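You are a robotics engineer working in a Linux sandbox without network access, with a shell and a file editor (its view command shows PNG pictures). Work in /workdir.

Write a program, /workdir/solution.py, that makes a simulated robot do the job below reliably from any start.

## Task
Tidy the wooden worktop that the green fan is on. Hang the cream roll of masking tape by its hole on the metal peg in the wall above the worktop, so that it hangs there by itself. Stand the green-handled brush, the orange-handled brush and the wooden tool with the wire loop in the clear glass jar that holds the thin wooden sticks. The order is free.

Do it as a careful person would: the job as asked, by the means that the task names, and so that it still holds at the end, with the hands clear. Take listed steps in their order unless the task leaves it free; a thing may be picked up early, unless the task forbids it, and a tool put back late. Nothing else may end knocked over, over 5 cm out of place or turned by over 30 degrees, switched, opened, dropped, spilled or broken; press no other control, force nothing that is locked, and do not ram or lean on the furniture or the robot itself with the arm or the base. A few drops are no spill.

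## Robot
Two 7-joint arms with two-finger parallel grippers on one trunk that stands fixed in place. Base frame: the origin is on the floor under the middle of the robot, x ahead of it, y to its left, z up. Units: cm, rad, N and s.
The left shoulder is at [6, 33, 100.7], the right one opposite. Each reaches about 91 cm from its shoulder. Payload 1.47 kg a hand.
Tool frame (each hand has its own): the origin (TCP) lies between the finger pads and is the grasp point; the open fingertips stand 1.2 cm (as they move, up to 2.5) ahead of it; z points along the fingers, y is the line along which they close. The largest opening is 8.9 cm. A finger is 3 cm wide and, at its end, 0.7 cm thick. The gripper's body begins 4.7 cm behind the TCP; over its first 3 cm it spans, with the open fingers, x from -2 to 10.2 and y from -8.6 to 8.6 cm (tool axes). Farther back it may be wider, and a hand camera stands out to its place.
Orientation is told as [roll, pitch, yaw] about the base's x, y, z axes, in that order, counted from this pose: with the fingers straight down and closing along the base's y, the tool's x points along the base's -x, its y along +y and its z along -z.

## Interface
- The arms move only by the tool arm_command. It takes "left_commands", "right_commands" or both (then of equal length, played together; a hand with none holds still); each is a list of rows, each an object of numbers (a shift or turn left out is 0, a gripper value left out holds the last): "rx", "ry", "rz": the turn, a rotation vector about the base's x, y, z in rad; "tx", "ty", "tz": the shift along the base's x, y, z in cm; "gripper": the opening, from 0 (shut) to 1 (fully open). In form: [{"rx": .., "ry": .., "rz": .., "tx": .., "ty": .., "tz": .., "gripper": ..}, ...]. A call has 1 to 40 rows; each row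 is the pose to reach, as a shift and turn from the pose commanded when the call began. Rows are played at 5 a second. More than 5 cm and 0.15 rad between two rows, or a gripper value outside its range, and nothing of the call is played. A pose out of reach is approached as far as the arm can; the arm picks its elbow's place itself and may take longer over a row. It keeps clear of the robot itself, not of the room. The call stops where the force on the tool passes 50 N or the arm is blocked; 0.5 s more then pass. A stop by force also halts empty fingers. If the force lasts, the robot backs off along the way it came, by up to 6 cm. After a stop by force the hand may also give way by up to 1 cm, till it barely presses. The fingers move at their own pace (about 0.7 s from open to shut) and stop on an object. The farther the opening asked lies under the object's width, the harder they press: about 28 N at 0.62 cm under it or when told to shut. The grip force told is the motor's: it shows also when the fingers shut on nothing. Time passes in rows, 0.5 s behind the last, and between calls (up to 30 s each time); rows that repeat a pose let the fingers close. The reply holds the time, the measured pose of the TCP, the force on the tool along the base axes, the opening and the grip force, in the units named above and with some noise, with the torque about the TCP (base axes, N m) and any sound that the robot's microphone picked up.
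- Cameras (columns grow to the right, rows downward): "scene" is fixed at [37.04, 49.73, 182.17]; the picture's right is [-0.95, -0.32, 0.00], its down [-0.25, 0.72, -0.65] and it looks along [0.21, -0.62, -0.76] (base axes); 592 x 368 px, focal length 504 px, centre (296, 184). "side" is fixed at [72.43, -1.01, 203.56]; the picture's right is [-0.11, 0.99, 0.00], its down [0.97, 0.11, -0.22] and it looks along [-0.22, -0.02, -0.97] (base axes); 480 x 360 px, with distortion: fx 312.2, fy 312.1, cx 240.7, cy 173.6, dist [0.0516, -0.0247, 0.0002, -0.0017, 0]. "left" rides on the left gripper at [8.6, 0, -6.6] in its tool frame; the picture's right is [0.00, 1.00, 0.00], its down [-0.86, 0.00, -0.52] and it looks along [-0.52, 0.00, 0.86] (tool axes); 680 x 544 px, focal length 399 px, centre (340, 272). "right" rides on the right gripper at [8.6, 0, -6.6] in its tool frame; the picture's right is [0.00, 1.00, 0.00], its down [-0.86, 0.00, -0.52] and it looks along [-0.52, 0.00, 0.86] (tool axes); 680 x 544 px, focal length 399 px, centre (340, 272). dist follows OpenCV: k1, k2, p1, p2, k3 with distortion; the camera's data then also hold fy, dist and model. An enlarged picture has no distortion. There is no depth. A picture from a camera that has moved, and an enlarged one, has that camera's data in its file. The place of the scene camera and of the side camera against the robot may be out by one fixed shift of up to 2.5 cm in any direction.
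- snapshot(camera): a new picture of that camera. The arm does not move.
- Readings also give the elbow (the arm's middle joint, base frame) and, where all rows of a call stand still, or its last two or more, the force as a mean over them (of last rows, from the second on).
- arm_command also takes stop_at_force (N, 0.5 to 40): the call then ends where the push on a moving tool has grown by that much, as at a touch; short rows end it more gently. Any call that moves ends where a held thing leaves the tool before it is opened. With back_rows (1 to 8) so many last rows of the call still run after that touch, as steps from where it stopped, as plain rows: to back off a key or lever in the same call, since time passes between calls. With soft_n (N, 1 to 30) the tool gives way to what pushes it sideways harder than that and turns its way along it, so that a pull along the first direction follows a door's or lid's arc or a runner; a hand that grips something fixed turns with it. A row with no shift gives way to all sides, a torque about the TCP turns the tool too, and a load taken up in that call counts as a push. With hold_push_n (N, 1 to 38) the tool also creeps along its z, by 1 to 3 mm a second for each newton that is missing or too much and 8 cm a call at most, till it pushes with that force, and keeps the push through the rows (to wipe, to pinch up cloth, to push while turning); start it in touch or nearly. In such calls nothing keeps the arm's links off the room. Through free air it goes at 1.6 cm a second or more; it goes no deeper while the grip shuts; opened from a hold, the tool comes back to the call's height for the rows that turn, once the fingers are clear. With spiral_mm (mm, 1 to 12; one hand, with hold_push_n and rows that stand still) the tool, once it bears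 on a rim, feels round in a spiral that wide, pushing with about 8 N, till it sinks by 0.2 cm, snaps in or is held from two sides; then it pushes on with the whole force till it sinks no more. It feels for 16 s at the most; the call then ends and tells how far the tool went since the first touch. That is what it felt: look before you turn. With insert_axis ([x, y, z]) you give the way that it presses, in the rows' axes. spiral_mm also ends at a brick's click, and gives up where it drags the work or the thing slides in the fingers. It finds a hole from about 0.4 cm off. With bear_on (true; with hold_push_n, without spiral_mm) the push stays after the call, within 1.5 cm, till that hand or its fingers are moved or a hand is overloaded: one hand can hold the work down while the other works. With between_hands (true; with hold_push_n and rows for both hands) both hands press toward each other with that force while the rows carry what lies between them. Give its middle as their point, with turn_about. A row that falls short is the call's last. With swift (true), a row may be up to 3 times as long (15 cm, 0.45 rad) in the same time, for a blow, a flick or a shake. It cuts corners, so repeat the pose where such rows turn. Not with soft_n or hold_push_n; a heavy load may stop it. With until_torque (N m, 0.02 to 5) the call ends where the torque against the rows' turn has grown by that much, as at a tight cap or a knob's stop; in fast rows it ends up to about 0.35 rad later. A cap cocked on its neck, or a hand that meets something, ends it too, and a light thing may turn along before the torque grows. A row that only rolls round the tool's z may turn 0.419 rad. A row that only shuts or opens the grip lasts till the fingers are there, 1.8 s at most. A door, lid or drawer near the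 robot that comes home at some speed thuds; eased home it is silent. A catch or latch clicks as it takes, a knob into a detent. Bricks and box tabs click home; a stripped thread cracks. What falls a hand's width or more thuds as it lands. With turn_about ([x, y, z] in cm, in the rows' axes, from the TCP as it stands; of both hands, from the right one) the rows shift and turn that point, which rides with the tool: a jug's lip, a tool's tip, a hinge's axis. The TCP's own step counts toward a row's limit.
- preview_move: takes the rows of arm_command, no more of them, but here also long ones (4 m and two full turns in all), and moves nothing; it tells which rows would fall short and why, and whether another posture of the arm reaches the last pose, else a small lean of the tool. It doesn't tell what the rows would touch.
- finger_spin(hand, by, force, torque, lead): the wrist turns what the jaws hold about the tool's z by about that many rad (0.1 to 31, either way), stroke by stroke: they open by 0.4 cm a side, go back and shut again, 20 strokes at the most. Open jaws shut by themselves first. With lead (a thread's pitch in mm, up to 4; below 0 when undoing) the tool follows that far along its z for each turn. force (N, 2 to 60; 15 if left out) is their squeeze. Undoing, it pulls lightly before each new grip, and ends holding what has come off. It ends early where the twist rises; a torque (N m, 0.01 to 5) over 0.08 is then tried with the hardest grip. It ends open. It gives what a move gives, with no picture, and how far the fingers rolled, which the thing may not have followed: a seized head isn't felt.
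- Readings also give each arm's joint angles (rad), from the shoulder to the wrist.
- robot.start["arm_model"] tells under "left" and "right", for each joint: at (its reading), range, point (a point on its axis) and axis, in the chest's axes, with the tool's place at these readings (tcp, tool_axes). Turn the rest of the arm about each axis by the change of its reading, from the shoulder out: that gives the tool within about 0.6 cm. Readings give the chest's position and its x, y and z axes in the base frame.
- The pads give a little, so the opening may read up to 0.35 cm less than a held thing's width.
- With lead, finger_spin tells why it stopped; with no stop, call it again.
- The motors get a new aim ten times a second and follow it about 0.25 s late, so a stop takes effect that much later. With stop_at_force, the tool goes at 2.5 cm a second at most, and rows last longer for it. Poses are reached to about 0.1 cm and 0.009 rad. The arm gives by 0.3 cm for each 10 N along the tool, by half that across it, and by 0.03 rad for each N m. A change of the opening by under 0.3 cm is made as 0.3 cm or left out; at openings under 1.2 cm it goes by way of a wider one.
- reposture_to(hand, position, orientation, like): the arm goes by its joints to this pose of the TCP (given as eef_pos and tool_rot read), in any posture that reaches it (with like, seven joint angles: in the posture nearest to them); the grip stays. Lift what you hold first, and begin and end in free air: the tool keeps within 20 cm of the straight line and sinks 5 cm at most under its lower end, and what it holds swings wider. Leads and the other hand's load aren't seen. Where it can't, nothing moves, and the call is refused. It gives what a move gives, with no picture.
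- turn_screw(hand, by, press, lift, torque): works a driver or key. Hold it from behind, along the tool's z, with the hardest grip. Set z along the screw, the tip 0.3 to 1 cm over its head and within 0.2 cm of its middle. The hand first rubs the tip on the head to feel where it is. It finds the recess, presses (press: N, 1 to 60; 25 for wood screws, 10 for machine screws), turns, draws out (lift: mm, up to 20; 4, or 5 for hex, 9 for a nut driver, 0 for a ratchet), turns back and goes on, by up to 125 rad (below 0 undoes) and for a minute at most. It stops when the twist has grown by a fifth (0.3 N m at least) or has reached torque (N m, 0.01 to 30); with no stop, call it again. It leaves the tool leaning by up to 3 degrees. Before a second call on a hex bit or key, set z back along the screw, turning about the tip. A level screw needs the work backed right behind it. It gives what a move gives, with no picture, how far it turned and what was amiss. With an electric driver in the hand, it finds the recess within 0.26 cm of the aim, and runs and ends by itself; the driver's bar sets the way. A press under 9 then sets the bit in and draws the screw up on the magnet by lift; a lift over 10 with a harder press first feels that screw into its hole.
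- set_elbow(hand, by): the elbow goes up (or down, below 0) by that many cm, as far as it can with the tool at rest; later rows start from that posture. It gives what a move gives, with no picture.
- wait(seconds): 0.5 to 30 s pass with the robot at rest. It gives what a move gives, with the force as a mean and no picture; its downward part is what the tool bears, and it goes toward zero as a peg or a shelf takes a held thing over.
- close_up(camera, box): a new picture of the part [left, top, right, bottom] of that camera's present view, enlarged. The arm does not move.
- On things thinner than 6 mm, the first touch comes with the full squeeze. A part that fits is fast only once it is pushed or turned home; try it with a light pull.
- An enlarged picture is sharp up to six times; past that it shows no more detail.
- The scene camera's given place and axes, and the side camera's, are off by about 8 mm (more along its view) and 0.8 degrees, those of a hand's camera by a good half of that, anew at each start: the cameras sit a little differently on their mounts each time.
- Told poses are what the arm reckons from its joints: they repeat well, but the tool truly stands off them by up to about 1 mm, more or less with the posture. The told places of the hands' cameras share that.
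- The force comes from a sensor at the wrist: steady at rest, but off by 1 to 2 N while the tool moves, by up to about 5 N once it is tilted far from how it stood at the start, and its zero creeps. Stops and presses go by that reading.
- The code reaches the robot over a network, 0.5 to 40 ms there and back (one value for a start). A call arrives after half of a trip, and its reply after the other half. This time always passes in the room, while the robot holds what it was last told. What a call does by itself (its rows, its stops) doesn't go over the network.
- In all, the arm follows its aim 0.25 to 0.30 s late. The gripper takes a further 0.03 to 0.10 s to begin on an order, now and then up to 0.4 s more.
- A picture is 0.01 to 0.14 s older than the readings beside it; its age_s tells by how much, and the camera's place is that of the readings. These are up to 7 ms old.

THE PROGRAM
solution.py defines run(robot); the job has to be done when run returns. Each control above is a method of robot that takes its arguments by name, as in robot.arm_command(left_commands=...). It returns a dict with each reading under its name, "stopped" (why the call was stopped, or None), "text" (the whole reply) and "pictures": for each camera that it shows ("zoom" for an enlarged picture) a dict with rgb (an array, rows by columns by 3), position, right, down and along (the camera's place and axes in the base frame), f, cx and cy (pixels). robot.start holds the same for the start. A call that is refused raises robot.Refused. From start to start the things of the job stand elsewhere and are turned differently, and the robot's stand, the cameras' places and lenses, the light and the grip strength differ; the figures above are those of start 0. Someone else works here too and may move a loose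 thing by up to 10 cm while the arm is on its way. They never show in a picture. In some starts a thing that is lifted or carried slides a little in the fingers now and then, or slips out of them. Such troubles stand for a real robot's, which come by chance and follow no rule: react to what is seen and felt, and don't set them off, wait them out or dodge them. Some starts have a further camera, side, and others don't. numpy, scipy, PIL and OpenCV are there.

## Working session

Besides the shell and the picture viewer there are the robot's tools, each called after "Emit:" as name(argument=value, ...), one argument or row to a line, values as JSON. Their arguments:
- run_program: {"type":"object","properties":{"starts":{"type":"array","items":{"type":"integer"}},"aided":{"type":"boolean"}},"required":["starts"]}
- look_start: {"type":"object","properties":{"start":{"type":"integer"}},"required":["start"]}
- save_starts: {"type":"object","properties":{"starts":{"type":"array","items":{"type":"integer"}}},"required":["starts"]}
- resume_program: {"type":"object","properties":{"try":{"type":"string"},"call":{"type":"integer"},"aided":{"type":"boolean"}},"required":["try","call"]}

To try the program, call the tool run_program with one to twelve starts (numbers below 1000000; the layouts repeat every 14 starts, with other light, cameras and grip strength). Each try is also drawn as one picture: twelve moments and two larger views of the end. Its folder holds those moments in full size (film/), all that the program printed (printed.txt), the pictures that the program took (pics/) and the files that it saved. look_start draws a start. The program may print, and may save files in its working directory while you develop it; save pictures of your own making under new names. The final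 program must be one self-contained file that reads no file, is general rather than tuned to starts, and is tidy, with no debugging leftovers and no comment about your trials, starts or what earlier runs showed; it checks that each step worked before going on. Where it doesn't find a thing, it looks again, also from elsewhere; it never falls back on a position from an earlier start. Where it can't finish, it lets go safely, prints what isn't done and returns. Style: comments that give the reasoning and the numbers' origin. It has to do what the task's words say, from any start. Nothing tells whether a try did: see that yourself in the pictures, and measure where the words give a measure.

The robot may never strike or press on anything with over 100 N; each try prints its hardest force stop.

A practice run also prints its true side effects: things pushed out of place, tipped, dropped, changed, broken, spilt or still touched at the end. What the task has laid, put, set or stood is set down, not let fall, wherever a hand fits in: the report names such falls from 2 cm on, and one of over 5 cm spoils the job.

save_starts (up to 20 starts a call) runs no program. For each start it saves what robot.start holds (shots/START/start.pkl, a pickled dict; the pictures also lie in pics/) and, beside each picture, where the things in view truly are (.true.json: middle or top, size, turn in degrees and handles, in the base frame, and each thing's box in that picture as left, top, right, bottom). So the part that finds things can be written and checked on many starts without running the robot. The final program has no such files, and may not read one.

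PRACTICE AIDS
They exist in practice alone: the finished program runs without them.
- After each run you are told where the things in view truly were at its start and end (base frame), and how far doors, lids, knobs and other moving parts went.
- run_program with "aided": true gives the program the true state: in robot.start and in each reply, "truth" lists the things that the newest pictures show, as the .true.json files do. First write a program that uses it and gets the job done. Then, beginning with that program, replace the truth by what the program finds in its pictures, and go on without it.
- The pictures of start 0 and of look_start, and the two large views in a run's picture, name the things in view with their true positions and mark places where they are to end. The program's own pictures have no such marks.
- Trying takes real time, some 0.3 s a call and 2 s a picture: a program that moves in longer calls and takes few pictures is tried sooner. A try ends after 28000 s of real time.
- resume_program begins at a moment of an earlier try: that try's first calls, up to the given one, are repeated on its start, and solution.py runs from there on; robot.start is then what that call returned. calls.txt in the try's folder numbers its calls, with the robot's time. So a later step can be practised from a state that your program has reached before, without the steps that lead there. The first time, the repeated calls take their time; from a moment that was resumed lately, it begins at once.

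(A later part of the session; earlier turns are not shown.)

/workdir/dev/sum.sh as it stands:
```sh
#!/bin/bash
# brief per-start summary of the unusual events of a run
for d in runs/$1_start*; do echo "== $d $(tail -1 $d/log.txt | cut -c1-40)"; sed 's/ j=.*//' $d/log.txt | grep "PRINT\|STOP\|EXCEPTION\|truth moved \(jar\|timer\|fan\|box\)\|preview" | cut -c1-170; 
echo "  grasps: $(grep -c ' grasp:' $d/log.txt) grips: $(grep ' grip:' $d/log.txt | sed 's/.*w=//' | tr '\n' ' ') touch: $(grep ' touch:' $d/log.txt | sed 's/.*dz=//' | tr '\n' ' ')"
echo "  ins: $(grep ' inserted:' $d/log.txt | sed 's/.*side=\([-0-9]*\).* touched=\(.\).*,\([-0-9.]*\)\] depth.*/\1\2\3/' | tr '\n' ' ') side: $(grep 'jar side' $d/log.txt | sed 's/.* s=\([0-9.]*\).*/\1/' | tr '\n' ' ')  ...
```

Emit:
run_program(
  starts=[66,68,70,72,74,76],
  aided=true,
)

```text
start 66: the program ran to its end; ended at 615 s after 345 calls; force stops 0; side effects: none; picture: runs/014_start66/film.png
truly, at the start (base frame, cm): masking tape roll middle [58.8, -22.0, 87.9], turned -90.0 degrees; wall peg top [86.5, 5.0, 127.5], turned -90.0 degrees; worn green brush middle [58.1, -4.6, 87.3], turned 71.0 degrees; stick jar top [54.8, -41.0, 87.5], turned -90.0 degrees; worn orange brush middle [41.3, -4.6, 87.3], turned 79.0 degrees; wire loop tool middle [62.5, -32.4, 87.4], turned -36.0 degrees; tap spout middle [76.7, 42.5, 113.0], turned to 0.0 degrees (shut 0.0, open 60.0)
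truly, at the end (base frame, cm): masking tape roll middle [85.1, 5.0, 123.6], turned 69.0 degrees; wall peg top [86.5, 5.0, 127.5], turned -90.0 degrees; worn green brush middle [54.8, -41.8, 94.9], turned 75.0 degrees; stick jar top [54.8, -41.0, 87.5], turned -90.0 degrees; worn orange brush middle [54.3, -41.4, 95.0], turned 74.0 degrees; wire loop tool middle [55.8, -41.1, 93.1], turned -96.0 degrees; tap spout middle [76.7, 42.5, 113.0], turned to 0.0 degrees (shut 0.0, open 60.0); fan rotor middle [72.8, -5.0, 100.5], turned to -0.0 degrees (shut 0.0, open 360.0); wooden dowel middle [53.7, -41.4, 94.4], turned -165.0 degrees; wooden dowel middle [54.0, -41.6, 94.3], turned -162.0 degrees; wooden dowel middle [54.3, -42.7, 95.0], turned -156.0 degrees; wooden dowel middle [55.2, -42.2, 94.4], turned -36.0 degrees; stick jar middle [54.8, -41.0, 92.3], turned -90.0 degrees; small drying fan middle [73.0, -5.0, 98.0], turned -90.0 degrees; small rings drawer middle [75.5, -29.7, 93.6], slid to 0.0 (shut 0.0, open 8.5); dial middle [42.0, -43.0, 91.8], turned to 0.0 degrees (shut 0.0, open 355.0)
truly, parts that move: tap spout turns from 0 (shut) to 60 (open) degrees: 0 at the start, 0 to 0 on the way, 0 at the end; fan rotor turns from 0 (shut) to 360 (open) degrees: -0 at the start, -0 to -0 on the way, -0 at the end; fan switch slides from 0 (shut) to 14 (open) mm: 0 at the start, 0 to 0 on the way, 0 at the end; dial turns from 0 (shut) to 355 (open) degrees: 0 at the start, 0 to 0 on the way, 0 at the end; small rings drawer slides from 0 (shut) to 85 (open) mm: 0 at the start, 0 to 0 on the way, 0 at the end; small beads drawer slides from 0 (shut) to 85 (open) mm: 0 at the start, 0 to 0 on the way, 0 at the end; small bells drawer slides from 0 (shut) to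 85 (open) mm: 0 at the start, 0 to 0 on the way, 0 at the end; small hooks drawer slides from 0 (shut) to 85 (open) mm: 0 at the start, 0 to 0 on the way, 0 at the end
Setback with the roll of tape: the roll is no longer where it was seen

start 68: the program ran to its end; ended at 466 s after 250 calls; force stops 0; side effects: none; picture: runs/014_start68/film.png
truly, at the start (base frame, cm): masking tape roll middle [48.8, -27.0, 87.9], turned -90.0 degrees; wall peg top [76.5, 0.0, 127.5], turned -90.0 degrees; worn green brush middle [36.0, 2.7, 87.3], turned -13.0 degrees; stick jar top [44.8, -46.0, 87.5], turned -90.0 degrees; worn orange brush middle [51.5, -4.1, 87.3], turned -116.0 degrees; wire loop tool middle [62.0, -25.0, 87.4], turned -177.0 degrees; tap spout middle [66.7, 37.5, 113.0], turned to 0.0 degrees (shut 0.0, open 60.0)
truly, at the end (base frame, cm): masking tape roll middle [76.7, -0.1, 123.4], turned -85.0 degrees; wall peg top [76.5, 0.0, 127.5], turned -90.0 degrees; worn green brush middle [45.0, -46.9, 94.8], turned 96.0 degrees; stick jar top [44.8, -46.0, 87.5], turned -90.0 degrees; worn orange brush middle [45.1, -44.9, 95.5], turned 90.0 degrees; wire loop tool middle [45.7, -46.0, 93.0], turned -91.0 degrees; tap spout middle [66.7, 37.5, 113.0], turned to 0.0 degrees (shut 0.0, open 60.0); fan rotor middle [62.8, -10.0, 100.5], turned to -0.0 degrees (shut 0.0, open 360.0); wooden dowel middle [43.7, -46.4, 94.4], turned -166.0 degrees; wooden dowel middle [44.0, -46.7, 94.4], turned -164.0 degrees; wooden dowel middle [44.3, -47.8, 95.0], turned -160.0 degrees; wooden dowel middle [45.2, -47.3, 94.4], turned -33.0 degrees; stick jar middle [44.8, -46.0, 92.3], turned -90.0 degrees; small drying fan middle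 [63.0, -10.0, 98.0], turned -90.0 degrees; small rings drawer middle [65.5, -34.7, 93.6], slid to 0.0 (shut 0.0, open 8.5); dial middle [32.0, -48.0, 91.8], turned to 0.0 degrees (shut 0.0, open 355.0)
truly, parts that move: tap spout turns from 0 (shut) to 60 (open) degrees: 0 at the start, 0 to 0 on the way, 0 at the end; fan rotor turns from 0 (shut) to 360 (open) degrees: -0 at the start, -0 to -0 on the way, -0 at the end; fan switch slides from 0 (shut) to 14 (open) mm: 0 at the start, 0 to 0 on the way, 0 at the end; small rings drawer slides from 0 (shut) to 85 (open) mm: 0 at the start, 0 to 0 on the way, 0 at the end; dial turns from 0 (shut) to 355 (open) degrees: 0 at the start, 0 to 0 on the way, 0 at the end; small beads drawer slides from 0 (shut) to 85 (open) mm: 0 at the start, 0 to 0 on the way, 0 at the end; small bells drawer slides from 0 (shut) to 85 (open) mm: 0 at the start, 0 to 0 on the way, 0 at the end; small hooks drawer slides from 0 (shut) to 85 (open) mm: 0 at the start, 0 to 0 on the way, 0 at the end

start 70: the program ran to its end; ended at 480 s after 262 calls; force stops 0; side effects: none; picture: runs/014_start70/film.png
truly, at the start (base frame, cm): masking tape roll middle [58.8, -27.0, 87.9], turned -90.0 degrees; wall peg top [86.5, 0.0, 127.5], turned -90.0 degrees; worn green brush middle [53.2, -17.9, 87.3], turned -166.0 degrees; stick jar top [54.8, -46.0, 87.5], turned -90.0 degrees; worn orange brush middle [47.6, 1.0, 87.3], turned 127.0 degrees; wire loop tool middle [46.2, -37.4, 87.4], turned 149.0 degrees
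truly, at the end (base frame, cm): masking tape roll middle [86.6, 0.0, 123.5], turned -84.0 degrees; wall peg top [86.5, 0.0, 127.5], turned -90.0 degrees; worn green brush middle [54.8, -46.9, 94.9], turned 67.0 degrees; stick jar top [54.8, -46.0, 87.5], turned -90.0 degrees; worn orange brush middle [54.2, -46.3, 95.0], turned 57.0 degrees; wire loop tool middle [53.8, -45.5, 93.1], turned -143.0 degrees; fan rotor middle [72.8, -10.0, 100.5], turned to -0.0 degrees (shut 0.0, open 360.0); wooden dowel middle [53.7, -46.4, 94.4], turned -162.0 degrees; wooden dowel middle [54.1, -46.6, 94.3], turned -158.0 degrees; wooden dowel middle [54.3, -47.7, 95.0], turned -156.0 degrees; wooden dowel middle [55.1, -47.2, 94.4], turned -37.0 degrees; stick jar middle [54.8, -46.0, 92.3], turned -90.0 degrees; small drying fan middle [73.0, -10.0, 98.0], turned -90.0 degrees; small rings drawer middle [75.5, -34.7, 93.6], slid to 0.0 (shut 0.0, open 8.5); dial middle [42.0, -48.0, 91.8], turned to 0.0 degrees (shut 0.0, open 355.0); fan switch middle [69.2, -9.3, 89.6], slid to 0.0 (shut 0.0, open 1.4)
truly, parts that move: fan rotor turns from 0 (shut) to 360 (open) degrees: -0 at the start, -0 to -0 on the way, -0 at the end; fan switch slides from 0 (shut) to 14 (open) mm: 0 at the start, 0 to 0 on the way, 0 at the end; small rings drawer slides from 0 (shut) to 85 (open) mm: 0 at the start, 0 to 0 on the way, 0 at the end; dial turns from 0 (shut) to 355 (open) degrees: 0 at the start, 0 to 0 on the way, 0 at the end; tap spout turns from 0 (shut) to 60 (open) degrees: 0 at the start, 0 to 0 on the way, 0 at the end; small beads drawer slides from 0 (shut) to 85 (open) mm: 0 at the start, 0 to 0 on the way, 0 at the end; small bells drawer slides from 0 (shut) to 85 (open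) mm: 0 at the start, 0 to 0 on the way, 0 at the end; small hooks drawer slides from 0 (shut) to 85 (open) mm: 0 at the start, 0 to 0 on the way, 0 at the end

start 72: the program ran to its end; ended at 428 s after 240 calls; force stops 0; side effects: none; picture: runs/014_start72/film.png
truly, at the start (base frame, cm): masking tape roll middle [53.8, -27.0, 87.9], turned -90.0 degrees; wall peg top [81.5, 0.0, 127.5], turned -90.0 degrees; worn green brush middle [44.9, -3.0, 87.3], turned 123.0 degrees; stick jar top [49.8, -46.0, 87.5], turned -90.0 degrees; worn orange brush middle [40.4, -19.9, 87.3], turned -108.0 degrees; wire loop tool middle [51.8, -35.7, 87.4], turned 178.0 degrees; tap spout middle [71.7, 37.5, 113.0], turned to 0.0 degrees (shut 0.0, open 60.0)
truly, at the end (base frame, cm): masking tape roll middle [81.7, 0.1, 123.4], turned -83.0 degrees; wall peg top [81.5, 0.0, 127.5], turned -90.0 degrees; worn green brush middle [50.9, -46.8, 95.2], turned 109.0 degrees; stick jar top [49.8, -46.0, 87.5], turned -90.0 degrees; worn orange brush middle [49.6, -46.7, 94.9], turned 71.0 degrees; wire loop tool middle [48.8, -45.2, 93.0], turned -128.0 degrees; fan rotor middle [67.8, -10.0, 100.5], turned to -0.0 degrees (shut 0.0, open 360.0); wooden dowel middle [48.7, -46.5, 94.4], turned -160.0 degrees; wooden dowel middle [49.1, -46.7, 94.4], turned -158.0 degrees; wooden dowel middle [49.3, -47.7, 95.0], turned -157.0 degrees; wooden dowel middle [50.2, -47.3, 94.4], turned -36.0 degrees; tap spout middle [71.7, 37.5, 113.0], turned to 0.0 degrees (shut 0.0, open 60.0); stick jar middle [49.8, -46.0, 92.3], turned -90.0 degrees; small drying fan middle [68.0, -10.0, 98.0], turned -90.0 degrees; small rings drawer middle [70.5, -34.7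, 93.6], slid to 0.0 (shut 0.0, open 8.5); dial middle [37.0, -48.0, 91.8], turned to 0.0 degrees (shut 0.0, open 355.0)
truly, parts that move: tap spout turns from 0 (shut) to 60 (open) degrees: 0 at the start, 0 to 0 on the way, 0 at the end; fan rotor turns from 0 (shut) to 360 (open) degrees: -0 at the start, -0 to -0 on the way, -0 at the end; fan switch slides from 0 (shut) to 14 (open) mm: 0 at the start, 0 to 0 on the way, 0 at the end; small rings drawer slides from 0 (shut) to 85 (open) mm: 0 at the start, 0 to 0 on the way, 0 at the end; dial turns from 0 (shut) to 355 (open) degrees: 0 at the start, 0 to 0 on the way, 0 at the end; small beads drawer slides from 0 (shut) to 85 (open) mm: 0 at the start, 0 to 0 on the way, 0 at the end; small bells drawer slides from 0 (shut) to 85 (open) mm: 0 at the start, 0 to 0 on the way, 0 at the end; small hooks drawer slides from 0 (shut) to 85 (open) mm: 0 at the start, 0 to 0 on the way, 0 at the end

start 74: the program ran to its end; ended at 542 s after 292 calls; force stops 0; side effects: none; picture: runs/014_start74/film.png
truly, at the start (base frame, cm): masking tape roll middle [53.8, -27.0, 87.9], turned -90.0 degrees; wall peg top [81.5, 0.0, 127.5], turned -90.0 degrees; worn green brush middle [38.2, -11.0, 87.3], turned 168.0 degrees; stick jar top [49.8, -46.0, 87.5], turned -90.0 degrees; worn orange brush middle [48.7, -2.7, 87.3], turned 156.0 degrees; wire loop tool middle [53.8, -38.0, 87.4], turned -29.0 degrees; tap spout middle [71.7, 37.5, 113.0], turned to 0.0 degrees (shut 0.0, open 60.0)
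truly, at the end (base frame, cm): masking tape roll middle [81.9, 0.0, 123.4], turned -82.0 degrees; wall peg top [81.5, 0.0, 127.5], turned -90.0 degrees; worn green brush middle [51.4, -46.6, 95.1], turned 108.0 degrees; stick jar top [49.8, -46.0, 87.5], turned -90.0 degrees; worn orange brush middle [50.8, -46.2, 95.1], turned 109.0 degrees; wire loop tool middle [50.0, -45.9, 93.0], turned -70.0 degrees; fan rotor middle [67.8, -10.0, 100.5], turned to -0.0 degrees (shut 0.0, open 360.0); wooden dowel middle [48.5, -46.4, 94.5], turned -167.0 degrees; wooden dowel middle [49.0, -46.7, 94.4], turned -163.0 degrees; wooden dowel middle [49.3, -47.7, 95.0], turned -158.0 degrees; wooden dowel middle [50.1, -47.3, 94.4], turned -33.0 degrees; tap spout middle [71.7, 37.5, 113.0], turned to 0.0 degrees (shut 0.0, open 60.0); stick jar middle [49.8, -46.0, 92.3], turned -90.0 degrees; small drying fan middle [68.0, -10.0, 98.0], turned -90.0 degrees; small rings drawer middle [70.5, -34.7, 93.6], slid to 0.0 (shut 0.0, open 8.5); dial middle [37.0, -48.0, 91.8], turned to 0.0 degrees (shut 0.0, open 355.0)
truly, parts that move: tap spout turns from 0 (shut) to 60 (open) degrees: 0 at the start, 0 to 0 on the way, 0 at the end; fan rotor turns from 0 (shut) to 360 (open) degrees: -0 at the start, -0 to -0 on the way, -0 at the end; fan switch slides from 0 (shut) to 14 (open) mm: 0 at the start, 0 to 0 on the way, 0 at the end; small rings drawer slides from 0 (shut) to 85 (open) mm: 0 at the start, 0 to 0 on the way, 0 at the end; dial turns from 0 (shut) to 355 (open) degrees: 0 at the start, 0 to 0 on the way, 0 at the end; small beads drawer slides from 0 (shut) to 85 (open) mm: 0 at the start, 0 to 0 on the way, 0 at the end; small bells drawer slides from 0 (shut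) to 85 (open) mm: 0 at the start, 0 to 0 on the way, 0 at the end; small hooks drawer slides from 0 (shut) to 85 (open) mm: 0 at the start, 0 to 0 on the way, 0 at the end

start 76: the program ran to its end; ended at 566 s after 304 calls; force stops 0; side effects: none; picture: runs/014_start76/film.png
truly, at the start (base frame, cm): masking tape roll middle [48.8, -22.0, 87.9], turned -90.0 degrees; wall peg top [76.5, 5.0, 127.5], turned -90.0 degrees; worn green brush middle [36.8, 4.6, 87.3], turned 90.0 degrees; stick jar top [44.8, -41.0, 87.5], turned -90.0 degrees; worn orange brush middle [50.8, -1.0, 87.3], turned 109.0 degrees; wire loop tool middle [50.5, -32.6, 87.4], turned -145.0 degrees; tap spout middle [66.7, 42.5, 113.0], turned to 0.0 degrees (shut 0.0, open 60.0)
truly, at the end (base frame, cm): masking tape roll middle [76.6, 5.0, 123.5], turned -84.0 degrees; wall peg top [76.5, 5.0, 127.5], turned -90.0 degrees; worn green brush middle [45.1, -41.8, 94.8], turned 98.0 degrees; stick jar top [44.8, -41.0, 87.5], turned -90.0 degrees; worn orange brush middle [45.6, -41.4, 95.1], turned 96.0 degrees; wire loop tool middle [46.2, -41.0, 93.1], turned -69.0 degrees; tap spout middle [66.7, 42.5, 113.0], turned to 0.0 degrees (shut 0.0, open 60.0); fan rotor middle [62.8, -5.0, 100.5], turned to -0.0 degrees (shut 0.0, open 360.0); wooden dowel middle [43.7, -41.4, 94.4], turned -164.0 degrees; wooden dowel middle [44.1, -41.6, 94.3], turned -161.0 degrees; wooden dowel middle [44.3, -42.7, 95.0], turned -156.0 degrees; wooden dowel middle [45.2, -42.2, 94.4], turned -37.0 degrees; stick jar middle [44.8, -41.0, 92.3], turned -90.0 degrees; small drying fan middle [63.0, -5.0, 98.0], turned -90.0 degrees; small rings drawer middle [65.5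, -29.7, 93.6], slid to 0.0 (shut 0.0, open 8.5); dial middle [32.0, -43.0, 91.8], turned to 0.0 degrees (shut 0.0, open 355.0)
truly, parts that move: tap spout turns from 0 (shut) to 60 (open) degrees: 0 at the start, 0 to 0 on the way, 0 at the end; fan rotor turns from 0 (shut) to 360 (open) degrees: -0 at the start, -0 to -0 on the way, -0 at the end; fan switch slides from 0 (shut) to 14 (open) mm: 0 at the start, 0 to 0 on the way, 0 at the end; dial turns from 0 (shut) to 355 (open) degrees: 0 at the start, 0 to 0 on the way, 0 at the end; small rings drawer slides from 0 (shut) to 85 (open) mm: 0 at the start, 0 to 0 on the way, 0 at the end; small beads drawer slides from 0 (shut) to 85 (open) mm: 0 at the start, 0 to 0 on the way, 0 at the end; small bells drawer slides from 0 (shut) to 85 (open) mm: 0 at the start, 0 to 0 on the way, 0 at the end; small hooks drawer slides from 0 (shut) to 85 (open) mm: 0 at the start, 0 to 0 on the way, 0 at the end
```

```bash
cd /workdir && dev/sum.sh 014
```

```text
== runs/014_start66   615 c345 v88 end: real=623.50
   78 c48 v14 PRINT Setback with the roll of tape: the roll is no longer where it was seen: 
  grasps: 4 grips: 0.88 0.72 0.60 0.60 0.84  touch: -0.04 -0.03 -0.02 -0.03 
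  ins: 80F3.61 70T0.54 80T0.42  side: 0.54 0.45 0.48 0.41 0.48 0.37  top: 0.52 0.47 0.48 0.49 0.46 0.43 0.41  held: -0.10|0.10 0.05|-0.15 -0.05|-0.20 
== runs/014_start68   466 c250 v58 end: real=464.28
  grasps: 4 grips: 0.84 0.71 0.60 0.64 0.60  touch: -0.07 -0.07 -0.09 -0.06 
  ins: 80F3.66 80T0.5 80T0.5  side: 0.56 0.42 0.47 0.43 0.48 0.38  top: 0.46 0.43 0.46 0.42  held: -0.20|0.10 -0.05|0.05 -0.05|0.10 
== runs/014_start70   480 c262 v60 end: real=471.54
  grasps: 5 grips: 0.84 0.88 0.72 0.64 0.60 0.60  touch: -0.10 -0.06 -0.12 -0.09 -0.05 
  ins: 80F3.4 70T0.36 70T0.55  side: 0.55 0.45 0.43 0.38 0.39 0.37  top: 0.52 0.48 0.54 0.49  held: -0.35|-0.10 -0.00|-0.15 0.05|-0.20 
== runs/014_start72   428 c240 v57 end: real=434.92
  grasps: 4 grips: 0.80 0.77 0.72 0.61 0.56  touch: -0.12 -0.14 -0.13 -0.12 
  ins: 80F3.19 70T0.33 70T0.29  side: 0.56 0.45 0.42 0.38 0.41 0.36  top: 0.52 0.50 0.53 0.49  held: -0.55|-0.30 0.05|-0.25 -0.45|-0.30 
== runs/014_start74   542 c292 v64 end: real=545.45
  grasps: 6 grips: 0.83 0.88 0.72 0.64 0.61 0.64 0.61  touch: -0.13 -0.11 -0.14 -0.10 -0.15 -0.10 
  ins: 80F3.16 70T0.38 80T0.33  side: 0.58 0.45 0.49 0.43 0.43 0.39  top: 0.49 0.45 0.49 0.45  held: -0.60|-0.35 -0.20|-0.10 -0.15|-0.15 
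== runs/014_start76   566 c304 v69 end: real=563.85
  grasps: 5 grips: 0.84 0.84 0.73 0.59 0.65 0.59  touch: -0.19 -0.12 -0.18 -0.16 -0.14 
  ins: 80F3.44 80T0.22 70T0.29  side: 0.53 0.40 0.45 0.40 0.43 0.38  top: 0.52 0.45 0.46 0.44 0.42  held: -0.50|-0.10 -0.20|-0.10 -0.30|-0.10 
```

```bash
cd /workdir && ls && ls src dev && wc -l src/*.py && cat dev/sum.sh
```

```text
dev
pics
runs
shots
solution.py
src
start0
dev:
base.py
base2.py
build.py
cal14.pkl
cal15.pkl
cal16.pkl
cal17.pkl
cal18.pkl
cal19.pkl
cal20.pkl
cal21.pkl
cal22.pkl
cal23.pkl
cal24.pkl
cal25.pkl
ds.py
fake.py
g.py
hook.py
inhand.py
load.py
m1.png
m2.png
mont.py
o1.txt
o2.txt
pairs12.pkl
rl.py
src_bak1
src_bak2
sub.py
sum.sh
t.py
t1.py
t2.py
t_bot.py
t_cal.py
t_cal2.py
t_cal3.py
t_fp.py
t_fp2.py
t_gate.py
t_held.py
t_jar.py
t_st.py

src:
p1_geometry.py
p2a_calib.py
p2b_worktop.py
p2c_tools.py
p2d_round.py
p3_hand.py
p4_scene.py
p5_roll.py
p6_stand.py
p7_run.py
  147 src/p1_geometry.py
   63 src/p2a_calib.py
  139 src/p2b_worktop.py
  160 src/p2c_tools.py
   76 src/p2d_round.py
  231 src/p3_hand.py
  209 src/p4_scene.py
  143 src/p5_roll.py
  287 src/p6_stand.py
   69 src/p7_run.py
 1524 total
#!/bin/bash
# brief per-start summary of the unusual events of a run
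for d in runs/$1_start*; do echo "== $d $(tail -1 $d/log.txt | cut -c1-40)"; sed 's/ j=.*//' $d/log.txt | grep "PRINT\|STOP\|EXCEPTION\|truth moved \(jar\|timer\|fan\|box\)\|preview" | cut -c1-170; 
echo "  grasps: $(grep -c ' grasp:' $d/log.txt) grips: $(grep ' grip:' $d/log.txt | sed 's/.*w=//' | tr '\n' ' ') touch: $(grep ' touch:' $d/log.txt | sed 's/.*dz=//' | tr '\n' ' ')"
echo "  ins: $(grep ' inserted:' $d/log.txt | sed 's/.*side=\([-0-9]*\).* touched=\(.\).*,\([-0-9.]*\)\] depth.*/\1\2\3/' | tr '\n' ' ') side: $(grep 'jar side' $d/log.txt | sed 's/.* s=\([0-9.]*\).*/\1/' | tr '\n' ' ') top: $(grep 'jar top' $d/log.txt | sed 's/.* s=\([0-9.]*\).*/\1/' | tr '\n' ' ') held: $(grep 'tool held' $d/log.txt | sed 's/.*start=\([-0-9.]*\) end=\([-0-9.]*\).*/\1|\2/' | tr '\n' ' ')"; done
```

```bash
cd /workdir && cat src/p1_geometry.py src/p2a_calib.py src/p2b_worktop.py
```

```text
import collections
import contextlib
import functools
import itertools

import cv2
import numpy as np
from scipy import ndimage
from scipy.optimize import least_squares, minimize
from scipy.spatial import ConvexHull
from scipy.spatial.transform import Rotation

# ---------------------------------------------------------------------------
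# Geometry. Lengths are in cm; a pose is (position, 3x3 matrix of the tool's axes).
# ---------------------------------------------------------------------------

UP = np.array([0.0, 0.0, 1.0])
FINGERS_DOWN = np.diag([-1.0, 1.0, -1.0])    # the tool's axes at roll = pitch = yaw = 0
FULL_OPENING = 8.9
CAMERA_AT = np.array([8.6, 0.0, -6.6])       # the hand camera in the tool frame
CAMERA_AXES = np.array([[0.0, -0.855, -0.518], [1.0, 0.0, 0.0], [0.0, -0.518, 0.855]])


def unit(v):
    return np.asarray(v, float) / np.linalg.norm(v)


def heading(angle):
    """Level unit vector(s) at this angle from the base's x."""
    return np.stack([np.cos(angle), np.sin(angle), np.zeros_like(angle)], -1)


def bearing(v):
    return np.arctan2(v[1], v[0])


def wrap(angle):
    return (angle + np.pi) % (2 * np.pi) - np.pi


def turn(vector):
    return Rotation.from_rotvec(vector).as_matrix()


def turn_between(a, b):
    """Rotation vector, in base axes, that takes the axes a to the axes b."""
    return Rotation.from_matrix(b @ a.T).as_rotvec()


def axes(z, x):
    """Right-handed axes with this z, and x as near to the given one as can be."""
    z = unit(z)
    x = unit(x - z * np.dot(x, z))
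    return np.column_stack([x, np.cross(z, x), z])


def camera_pose(eye, target, side):
    """Tool pose that aims the hand camera from eye at target, the camera on that side of the hand."""
    along = unit(target - eye)
    down = -axes(along, side)[:, 0]
    tool = Rotation.from_matrix(np.column_stack([np.cross(down, along), down, along]) @ CAMERA_AXES.T).as_matrix()
    return eye - tool @ CAMERA_AT, tool


def fingertip(opening):
    """How far the fingertips stand ahead of the TCP. They swing on 5.5 cm links, which gives the
    stated 1.2 cm when fully open and 2.55 cm when nearly shut."""
    return np.sqrt(5.5 ** 2 - (opening / 2 - 0.82) ** 2) - 2.94


def finger_parts(opening):
    """Corners of the convex parts of both fingers, in the tool frame (measured in side views)."""
    half, tip = opening / 2, fingertip(opening)
    swing = np.arcsin((half - 0.82) / 5.5) + 0.48
    elbow = (3.5 + 5.3 * np.sin(swing), -9.1 + 5.3 * np.cos(swing))
    outlines = [  # half width along x, outline in y and z
        (1.5, [(half, tip), (half + 0.7, tip), (half + 0.7, tip - 4.1), (half, tip - 4.1)]),              # pad
        (0.9, [(half, tip - 0.6), (half + 1.4, tip - 0.6), (half + 1.4, tip - 4.1), (half, tip - 4.1)]),  # rib
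        (1.5, [(half + 0.1, tip - 3.9), (half + 1.9, tip - 3.9), (2.7, -7.6), (1.3, -7.6)]),              # inner link
        (0.7, [(half + 1.9, tip - 4.2), elbow, (5.0, -7.6), (half + 0.5, tip - 5.2)]),                    # outer link
    ]
    return [np.array([(x, side * y, z) for x in (-width, width) for y, z in outline])
            for side in (-1, 1) for width, outline in outlines]


class View:
    """One picture of the hand camera, and the geometry to go between pixels and the base frame."""

    def __init__(self, picture, tool_pose, opening, mount):
        self.rgb = np.ascontiguousarray(picture["rgb"])
        self.f, self.centre = picture["f"], np.array([picture["cx"], picture["cy"]]) - 0.5
        self.told_eye = np.array(picture["position"], float)
        self.told_axes = np.column_stack([picture["right"], picture["down"], picture["along"]])
        self.tool_pose, self.opening = tool_pose, opening
        self.set_mount(mount)

    def set_mount(self, mount):
        """mount: how the camera truly sits against its told place (turn and shift, camera axes)."""
        self.axes = self.told_axes @ turn(mount[:3])
        self.eye = self.told_eye + self.told_axes @ mount[3:]

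    def project(self, points):
        seen = (np.asarray(points) - self.eye) @ self.axes
        return self.centre + self.f * seen[..., :2] / np.maximum(seen[..., 2:], 1e-3)

    def rays(self, pixels):
        flat = (np.asarray(pixels, float) - self.centre) / self.f
        rays = np.concatenate([flat, np.ones_like(flat[..., :1])], -1) @ self.axes.T
        return rays / np.linalg.norm(rays, axis=-1, keepdims=True)

    def on_level(self, pixels, z):
        rays = self.rays(pixels)
        return self.eye + rays * (z - self.eye[2]) / np.minimum(rays[..., 2:], -1e-3)

    def sample(self, image, points, outside=0.0):
        """Values of an image of this view's size where the points show."""
        pixels = self.project(points).astype(np.float32)
        count = pixels[..., 0].size
        # remap takes at most 32767 rows and columns, so the points are laid out 1024 to a row.
        sheet = np.resize(pixels, (-(-count // 1024), 1024, 2))
        values = cv2.remap(np.asarray(image, np.float32), sheet, None, cv2.INTER_LINEAR, borderValue=(outside,) * 4)
        return values.reshape((-1,) + image.shape[2:])[:count].reshape(pixels.shape[:-1] + image.shape[2:])

    def unhidden(self, margin=5):
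        """1 where the fingers do not hide the room, with a margin in pixels."""
        position, tool = self.tool_pose
        mask = np.ones(self.rgb.shape[:2], np.uint8)
        for part in finger_parts(self.opening):
            cv2.fillConvexPoly(mask, cv2.convexHull(self.project(position + part @ tool.T).astype(np.int32)), 0)
        return cv2.erode(mask, np.ones((2 * margin + 1,) * 2, np.uint8))


def grid(centre, reach, step, z):
    """Level square of points round a centre: rows run along y, columns along x."""
    steps = np.arange(-round(reach / step), round(reach / step) + 1) * step
    x, y = np.meshgrid(centre[0] + steps, centre[1] + steps)
    return np.stack([x, y, np.full_like(x, z)], -1)


def meet(eye_a, rays_a, eye_b, rays_b):
    """Where pairs of rays pass closest, and by how much they miss each other there."""
    cos = np.sum(rays_a * rays_b, -1, keepdims=True)
    along_a, along_b = (rays_a @ (eye_b - eye_a))[..., None], (rays_b @ (eye_b - eye_a))[..., None]
    spread = np.maximum(1 - cos ** 2, 1e-9)
    a = eye_a + rays_a * (along_a - cos * along_b) / spread
    b = eye_b + rays_b * (cos * along_a - along_b) / spread
    return (a + b) / 2, np.linalg.norm(a - b, axis=-1)


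# ---------------------------------------------------------------------------
# The worktop's level and the camera's true mount, from the wood's own grain and stains.
# ---------------------------------------------------------------------------

def features(gray, mask):
    points, descriptors = cv2.SIFT_create(3000, contrastThreshold=0.01).detectAndCompute(gray, mask)
    return np.array([p.pt for p in points]).reshape(-1, 2), descriptors


def matches(a, b):
    """Pixels of the features that two pictures clearly share (Lowe's ratio test)."""
    if min(len(a[0]), len(b[0])) < 2:
        return np.zeros((0, 2)), np.zeros((0, 2))
    pairs = [m for m, runner_up in cv2.BFMatcher().knnMatch(a[1], b[1], k=2) if m.distance < 0.8 * runner_up.distance]
    return a[0][[m.queryIdx for m in pairs]], b[0][[m.trainIdx for m in pairs]]


def rough_top(first, second):
    """Middle of the level surface that fills most of two views taken a short step apart, or None."""
    pixels = matches(*(features(cv2.cvtColor(v.rgb, cv2.COLOR_RGB2GRAY), v.unhidden(40)) for v in (first, second)))
    points, miss = meet(first.eye, first.rays(pixels[0]), second.eye, second.rays(pixels[1]))
    # Only what lies within the arms' reach counts: that leaves out the floor.
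    points = points[(miss < 0.5) & (np.linalg.norm(points - first.eye, axis=1) < 95)]
    company = np.abs(points[:, 2, None] - points[:, 2]) < 1.0
    if len(points) == 0 or company.sum(1).max() < 40:
        return None
    level = points[company[company.sum(1).argmax()]]
    return np.append(np.percentile(level[:, :2], [3, 97], axis=0).mean(0), np.median(level[:, 2]))


def calibrate(views, middle):
    """The mount and the worktop's height at which all views put its marks in the same places.
    Returns them with those marks, or None if the views do not agree."""
    ground, step = grid(middle, 40, 0.1, middle[2]), 0.1
    found = []
    for view in views:
        flat = view.sample(cv2.cvtColor(view.rgb, cv2.COLOR_RGB2GRAY), ground).astype(np.uint8)
        found.append(features(flat, (view.sample(view.unhidden(40), ground) > 0.99).astype(np.uint8)))
    links = []
    for i, j in itertools.combinations(range(len(views)), 2):
        a, b = (ground[0, 0] + np.pad(p * step, ((0, 0), (0, 1))) for p in matches(found[i], found[j]))
        near = np.linalg.norm(a - b, axis=1) < 4.0      # the stated errors shift a mark by less than this
        links.append((views[i], views[i].project(a[near]), views[j], views[j].project(b[near])))

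    def places(guess):
        for view in views:
            view.set_mount(guess[:6])
        return (np.concatenate([a.on_level(pixels, guess[6]) for a, pixels, _, _ in links]),
                np.concatenate([b.on_level(pixels, guess[6]) for _, _, b, pixels in links]))

    def misfit(guess):
        return np.subtract(*places(guess))[:, :2].ravel()

    guess = np.append(np.zeros(6), middle[2])
    if misfit(guess).size < 200:
        return None
    for tolerance in (0.5, 0.15, 0.05):     # marks on things that stand up drop out as this shrinks
        guess = least_squares(misfit, guess, loss="cauchy", f_scale=tolerance, x_scale=[0.02] * 3 + [1] * 4).x
    a, b = places(guess)
    marks = a[np.linalg.norm(a - b, axis=1) < 0.15]
    return (guess[:6], guess[6], marks) if len(marks) >= 100 else None


# ---------------------------------------------------------------------------
# The worktop and what stands on it. Sizes and colours were measured in the hand camera's pictures.
# ---------------------------------------------------------------------------

def cylinder(start, along, radius):
    angles = np.linspace(0, 2 * np.pi, 16, endpoint=False)
    ring = radius * heading(angles) @ axes(along, np.roll(along, 1)).T + start
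    return np.concatenate([ring, ring + along])


def block(low, high):
    return np.array(list(itertools.product(*zip(low, high))), float)


# Things that must not be touched: their tone against the wood, the convex parts that show that
# tone, and further parts; all from the middle of the foot. They stand square to the worktop.
FIXTURES = {
    "fan": ((0.15, -0.40, -0.19),
            [cylinder((0, 0, 0), (0, 0, 1.8), 6.4), cylinder((-2.7, 0, 13.5), (5.1, 0, 0), 8.7)],
            [cylinder((2, 0, 13.5), (4.5, 0, 0), 3.3), block((-4.8, -2, 0), (5.5, 2, 3.3)),
             block((-2, -2, 0), (5.5, 2, 11))]),
    "drawers": ((-0.45, -0.33, -0.37),
                [block((-6, -10.4, 0), (6, 10.4, 9.8))],
                [block((-6.5, -10.4, 0), (-6, 10.4, 9.8))]
                + [block((-8.1, y - 1.3, 0.8), (-6, y + 1.3, 7.0)) for y in (-6.8, 0, 6.8)]),
    "timer": ((-0.9, 1.1, -0.1),
              [cylinder((0, 0, 3.8), (0, 0, 1.7), 3.0)],
              [cylinder((0, 0, 0), (0, 0, 6.2), 3.3)]),
}


class Solid:
    """A convex obstacle."""

    def __init__(self, corners):
        self.corners, self.faces = corners, np.unique(ConvexHull(corners).equations.round(6), axis=0)

    def clearance(self, points):
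        """Least distance to the points; near edges and corners it errs on the low side."""
        return (points @ self.faces[:, :3].T + self.faces[:, 3]).max(-1).min(-1)


def tones(rgb):
    """Log of green, of red/green and of green/blue: light and colour cast only add constants to these."""
    log = np.log(rgb.astype(np.float32) + 4)
    return np.stack([log[..., 1], log[..., 0] - log[..., 1], log[..., 1] - log[..., 2]], -1)


def outline(view, parts):
    """1 where these convex parts show in the view."""
    mask = np.zeros(view.rgb.shape[:2], np.uint8)
    for corners in parts:
        if np.min((corners - view.eye) @ view.axes[:, 2]) > 0.5:
            pixels = np.clip(view.project(corners), -3e4, 3e4) * 16
            cv2.fillConvexPoly(mask, cv2.convexHull(pixels.round().astype(np.int32)), 1, shift=4)
    return mask


def best_near(score, guess, steps):
    """Values near the guess with the highest score, and that score. steps: a first stride for each."""
    guess, steps = np.asarray(guess, float), np.asarray(steps, float)
    simplex = np.vstack([np.zeros(len(guess)), np.eye(len(guess))])
    found = minimize(lambda u: -score(guess + u * steps), simplex[0], method="Nelder-Mead",
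                     options={"initial_simplex": simplex, "xatol": 0.02, "fatol": np.inf})
    return guess + found.x * steps, -found.fun


def peak(values, points):
    return points[np.unravel_index(values.argmax(), values.shape)]


def flat_picture(views, ground):
    """Median tone of a level grid over the views that show it (0 where none does), and where any does."""
    valid = np.array([v.sample(v.clear, ground) > 0.99 for v in views])[..., None]
    ranked = np.sort(np.where(valid, [v.sample(v.tone, ground) for v in views], np.inf), axis=0)
    count = valid.sum(0)
    pair = [np.take_along_axis(ranked, np.maximum(rank, 0)[None], 0)[0] for rank in ((count - 1) // 2, count // 2)]
    return np.where(count > 0, (pair[0] + pair[1]) / 2, 0).astype(np.float32), count[..., 0] > 0


class Worktop:
    """Height, edges and tone of the worktop, and the obstacles on it."""

    def __init__(self, views, z, marks):
        self.z, self.solids = z, {}
        self.wood = np.median(np.concatenate([v.sample(tones(v.rgb), marks)[v.sample(v.unhidden(), marks) > 0.99]
                                              for v in views]), axis=0)
        # The wood's marks give most of its extent; the edges proper come once the fixtures are known.
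        self.low, self.high = np.percentile(marks[:, :2], [2, 98], axis=0) + [[-4], [4]]
        self.find_fixtures([self.adopt(v) for v in views])
        self.find_edges([self.adopt(v) for v in views])

    @property
    def middle(self):
        return np.append((self.low + self.high) / 2, self.z)

    def adopt(self, view):
        """Give a view its tones against the wood, and a mask of where no finger or fixture is in the way."""
        hiding = [solid.corners for name in FIXTURES for solid in self.solids.get(name, [])]
        view.tone, view.clear = tones(view.rgb) - self.wood, view.unhidden() * (1 - outline(view, hiding))
        return view

    def holds(self, points, margin=0.0):
        """Which points lie over the worktop, at least margin from its edges."""
        flat = np.asarray(points)[..., :2]
        return np.all((flat > self.low + margin) & (flat < self.high - margin), axis=-1)

    def find_fixtures(self, views):
        for name, (tone, shown, further) in FIXTURES.items():
            offs = [v.tone - np.array(tone, np.float32) for v in views]
            tolerance = 0.07 + 0.2 * np.linalg.norm(tone[1:])
            masks = [(np.hypot(off[..., 1], off[..., 2]) < tolerance) & (np.abs(off[..., 0]) < 0.6) for off in offs]
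            ground = grid(self.middle, 36, 0.5, self.z + np.mean(shown[0][:, 2]))
            votes = ndimage.gaussian_filter(np.mean([v.sample(m, ground) for v, m in zip(views, masks)], 0), 4)
            # Pixels of its tone speak for an outline that takes them in, all others a little against.
            gains = [((m - 0.3) * v.clear).astype(np.float32) for v, m in zip(views, masks)]

            def cover(foot):
                parts = [part + np.append(foot, self.z) for part in shown]
                return sum(float(gain[outline(v, parts) > 0].sum()) for v, gain in zip(views, gains))

            foot, score = best_near(cover, peak(votes * self.holds(ground), ground)[:2], (2, 2))
            if score > 0:
                self.solids[name] = [Solid(part + np.append(foot, self.z)) for part in shown + further]

    def find_edges(self, views):
        """Each edge is the first line, going outward, along which the wood ends or the tone jumps."""
        ground = grid(self.middle, 45, 0.25, self.z)
        flat, inside = flat_picture(views, ground)[0], self.holds(ground, 5)
        for axis, (sheet, places) in enumerate([(flat[inside.any(1)], ground[0, 1:-1, 0]),
                                                (flat[:, inside.any(0)].swapaxes(0, 1), ground[1:-1, 0, 1])]):
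            foreign = np.linalg.norm(sheet[:, 1:-1] * (0.2, 1, 1), axis=-1) > 0.22
            jumps = np.linalg.norm((sheet[:, 2:] - sheet[:, :-2]) * (0.5, 1, 1), axis=-1) > 0.12
            # The median keeps a brush that lies along a line from counting as the end of the wood.
            edges = places[(ndimage.median_filter(foreign.mean(0), 9) > 0.25) | (jumps.mean(0) > 0.6)]
            self.low[axis] = np.max(edges[edges < self.low[axis] + 5], initial=self.low[axis] - 8)
            self.high[axis] = np.min(edges[edges > self.high[axis] - 5], initial=self.high[axis] + 15)
```

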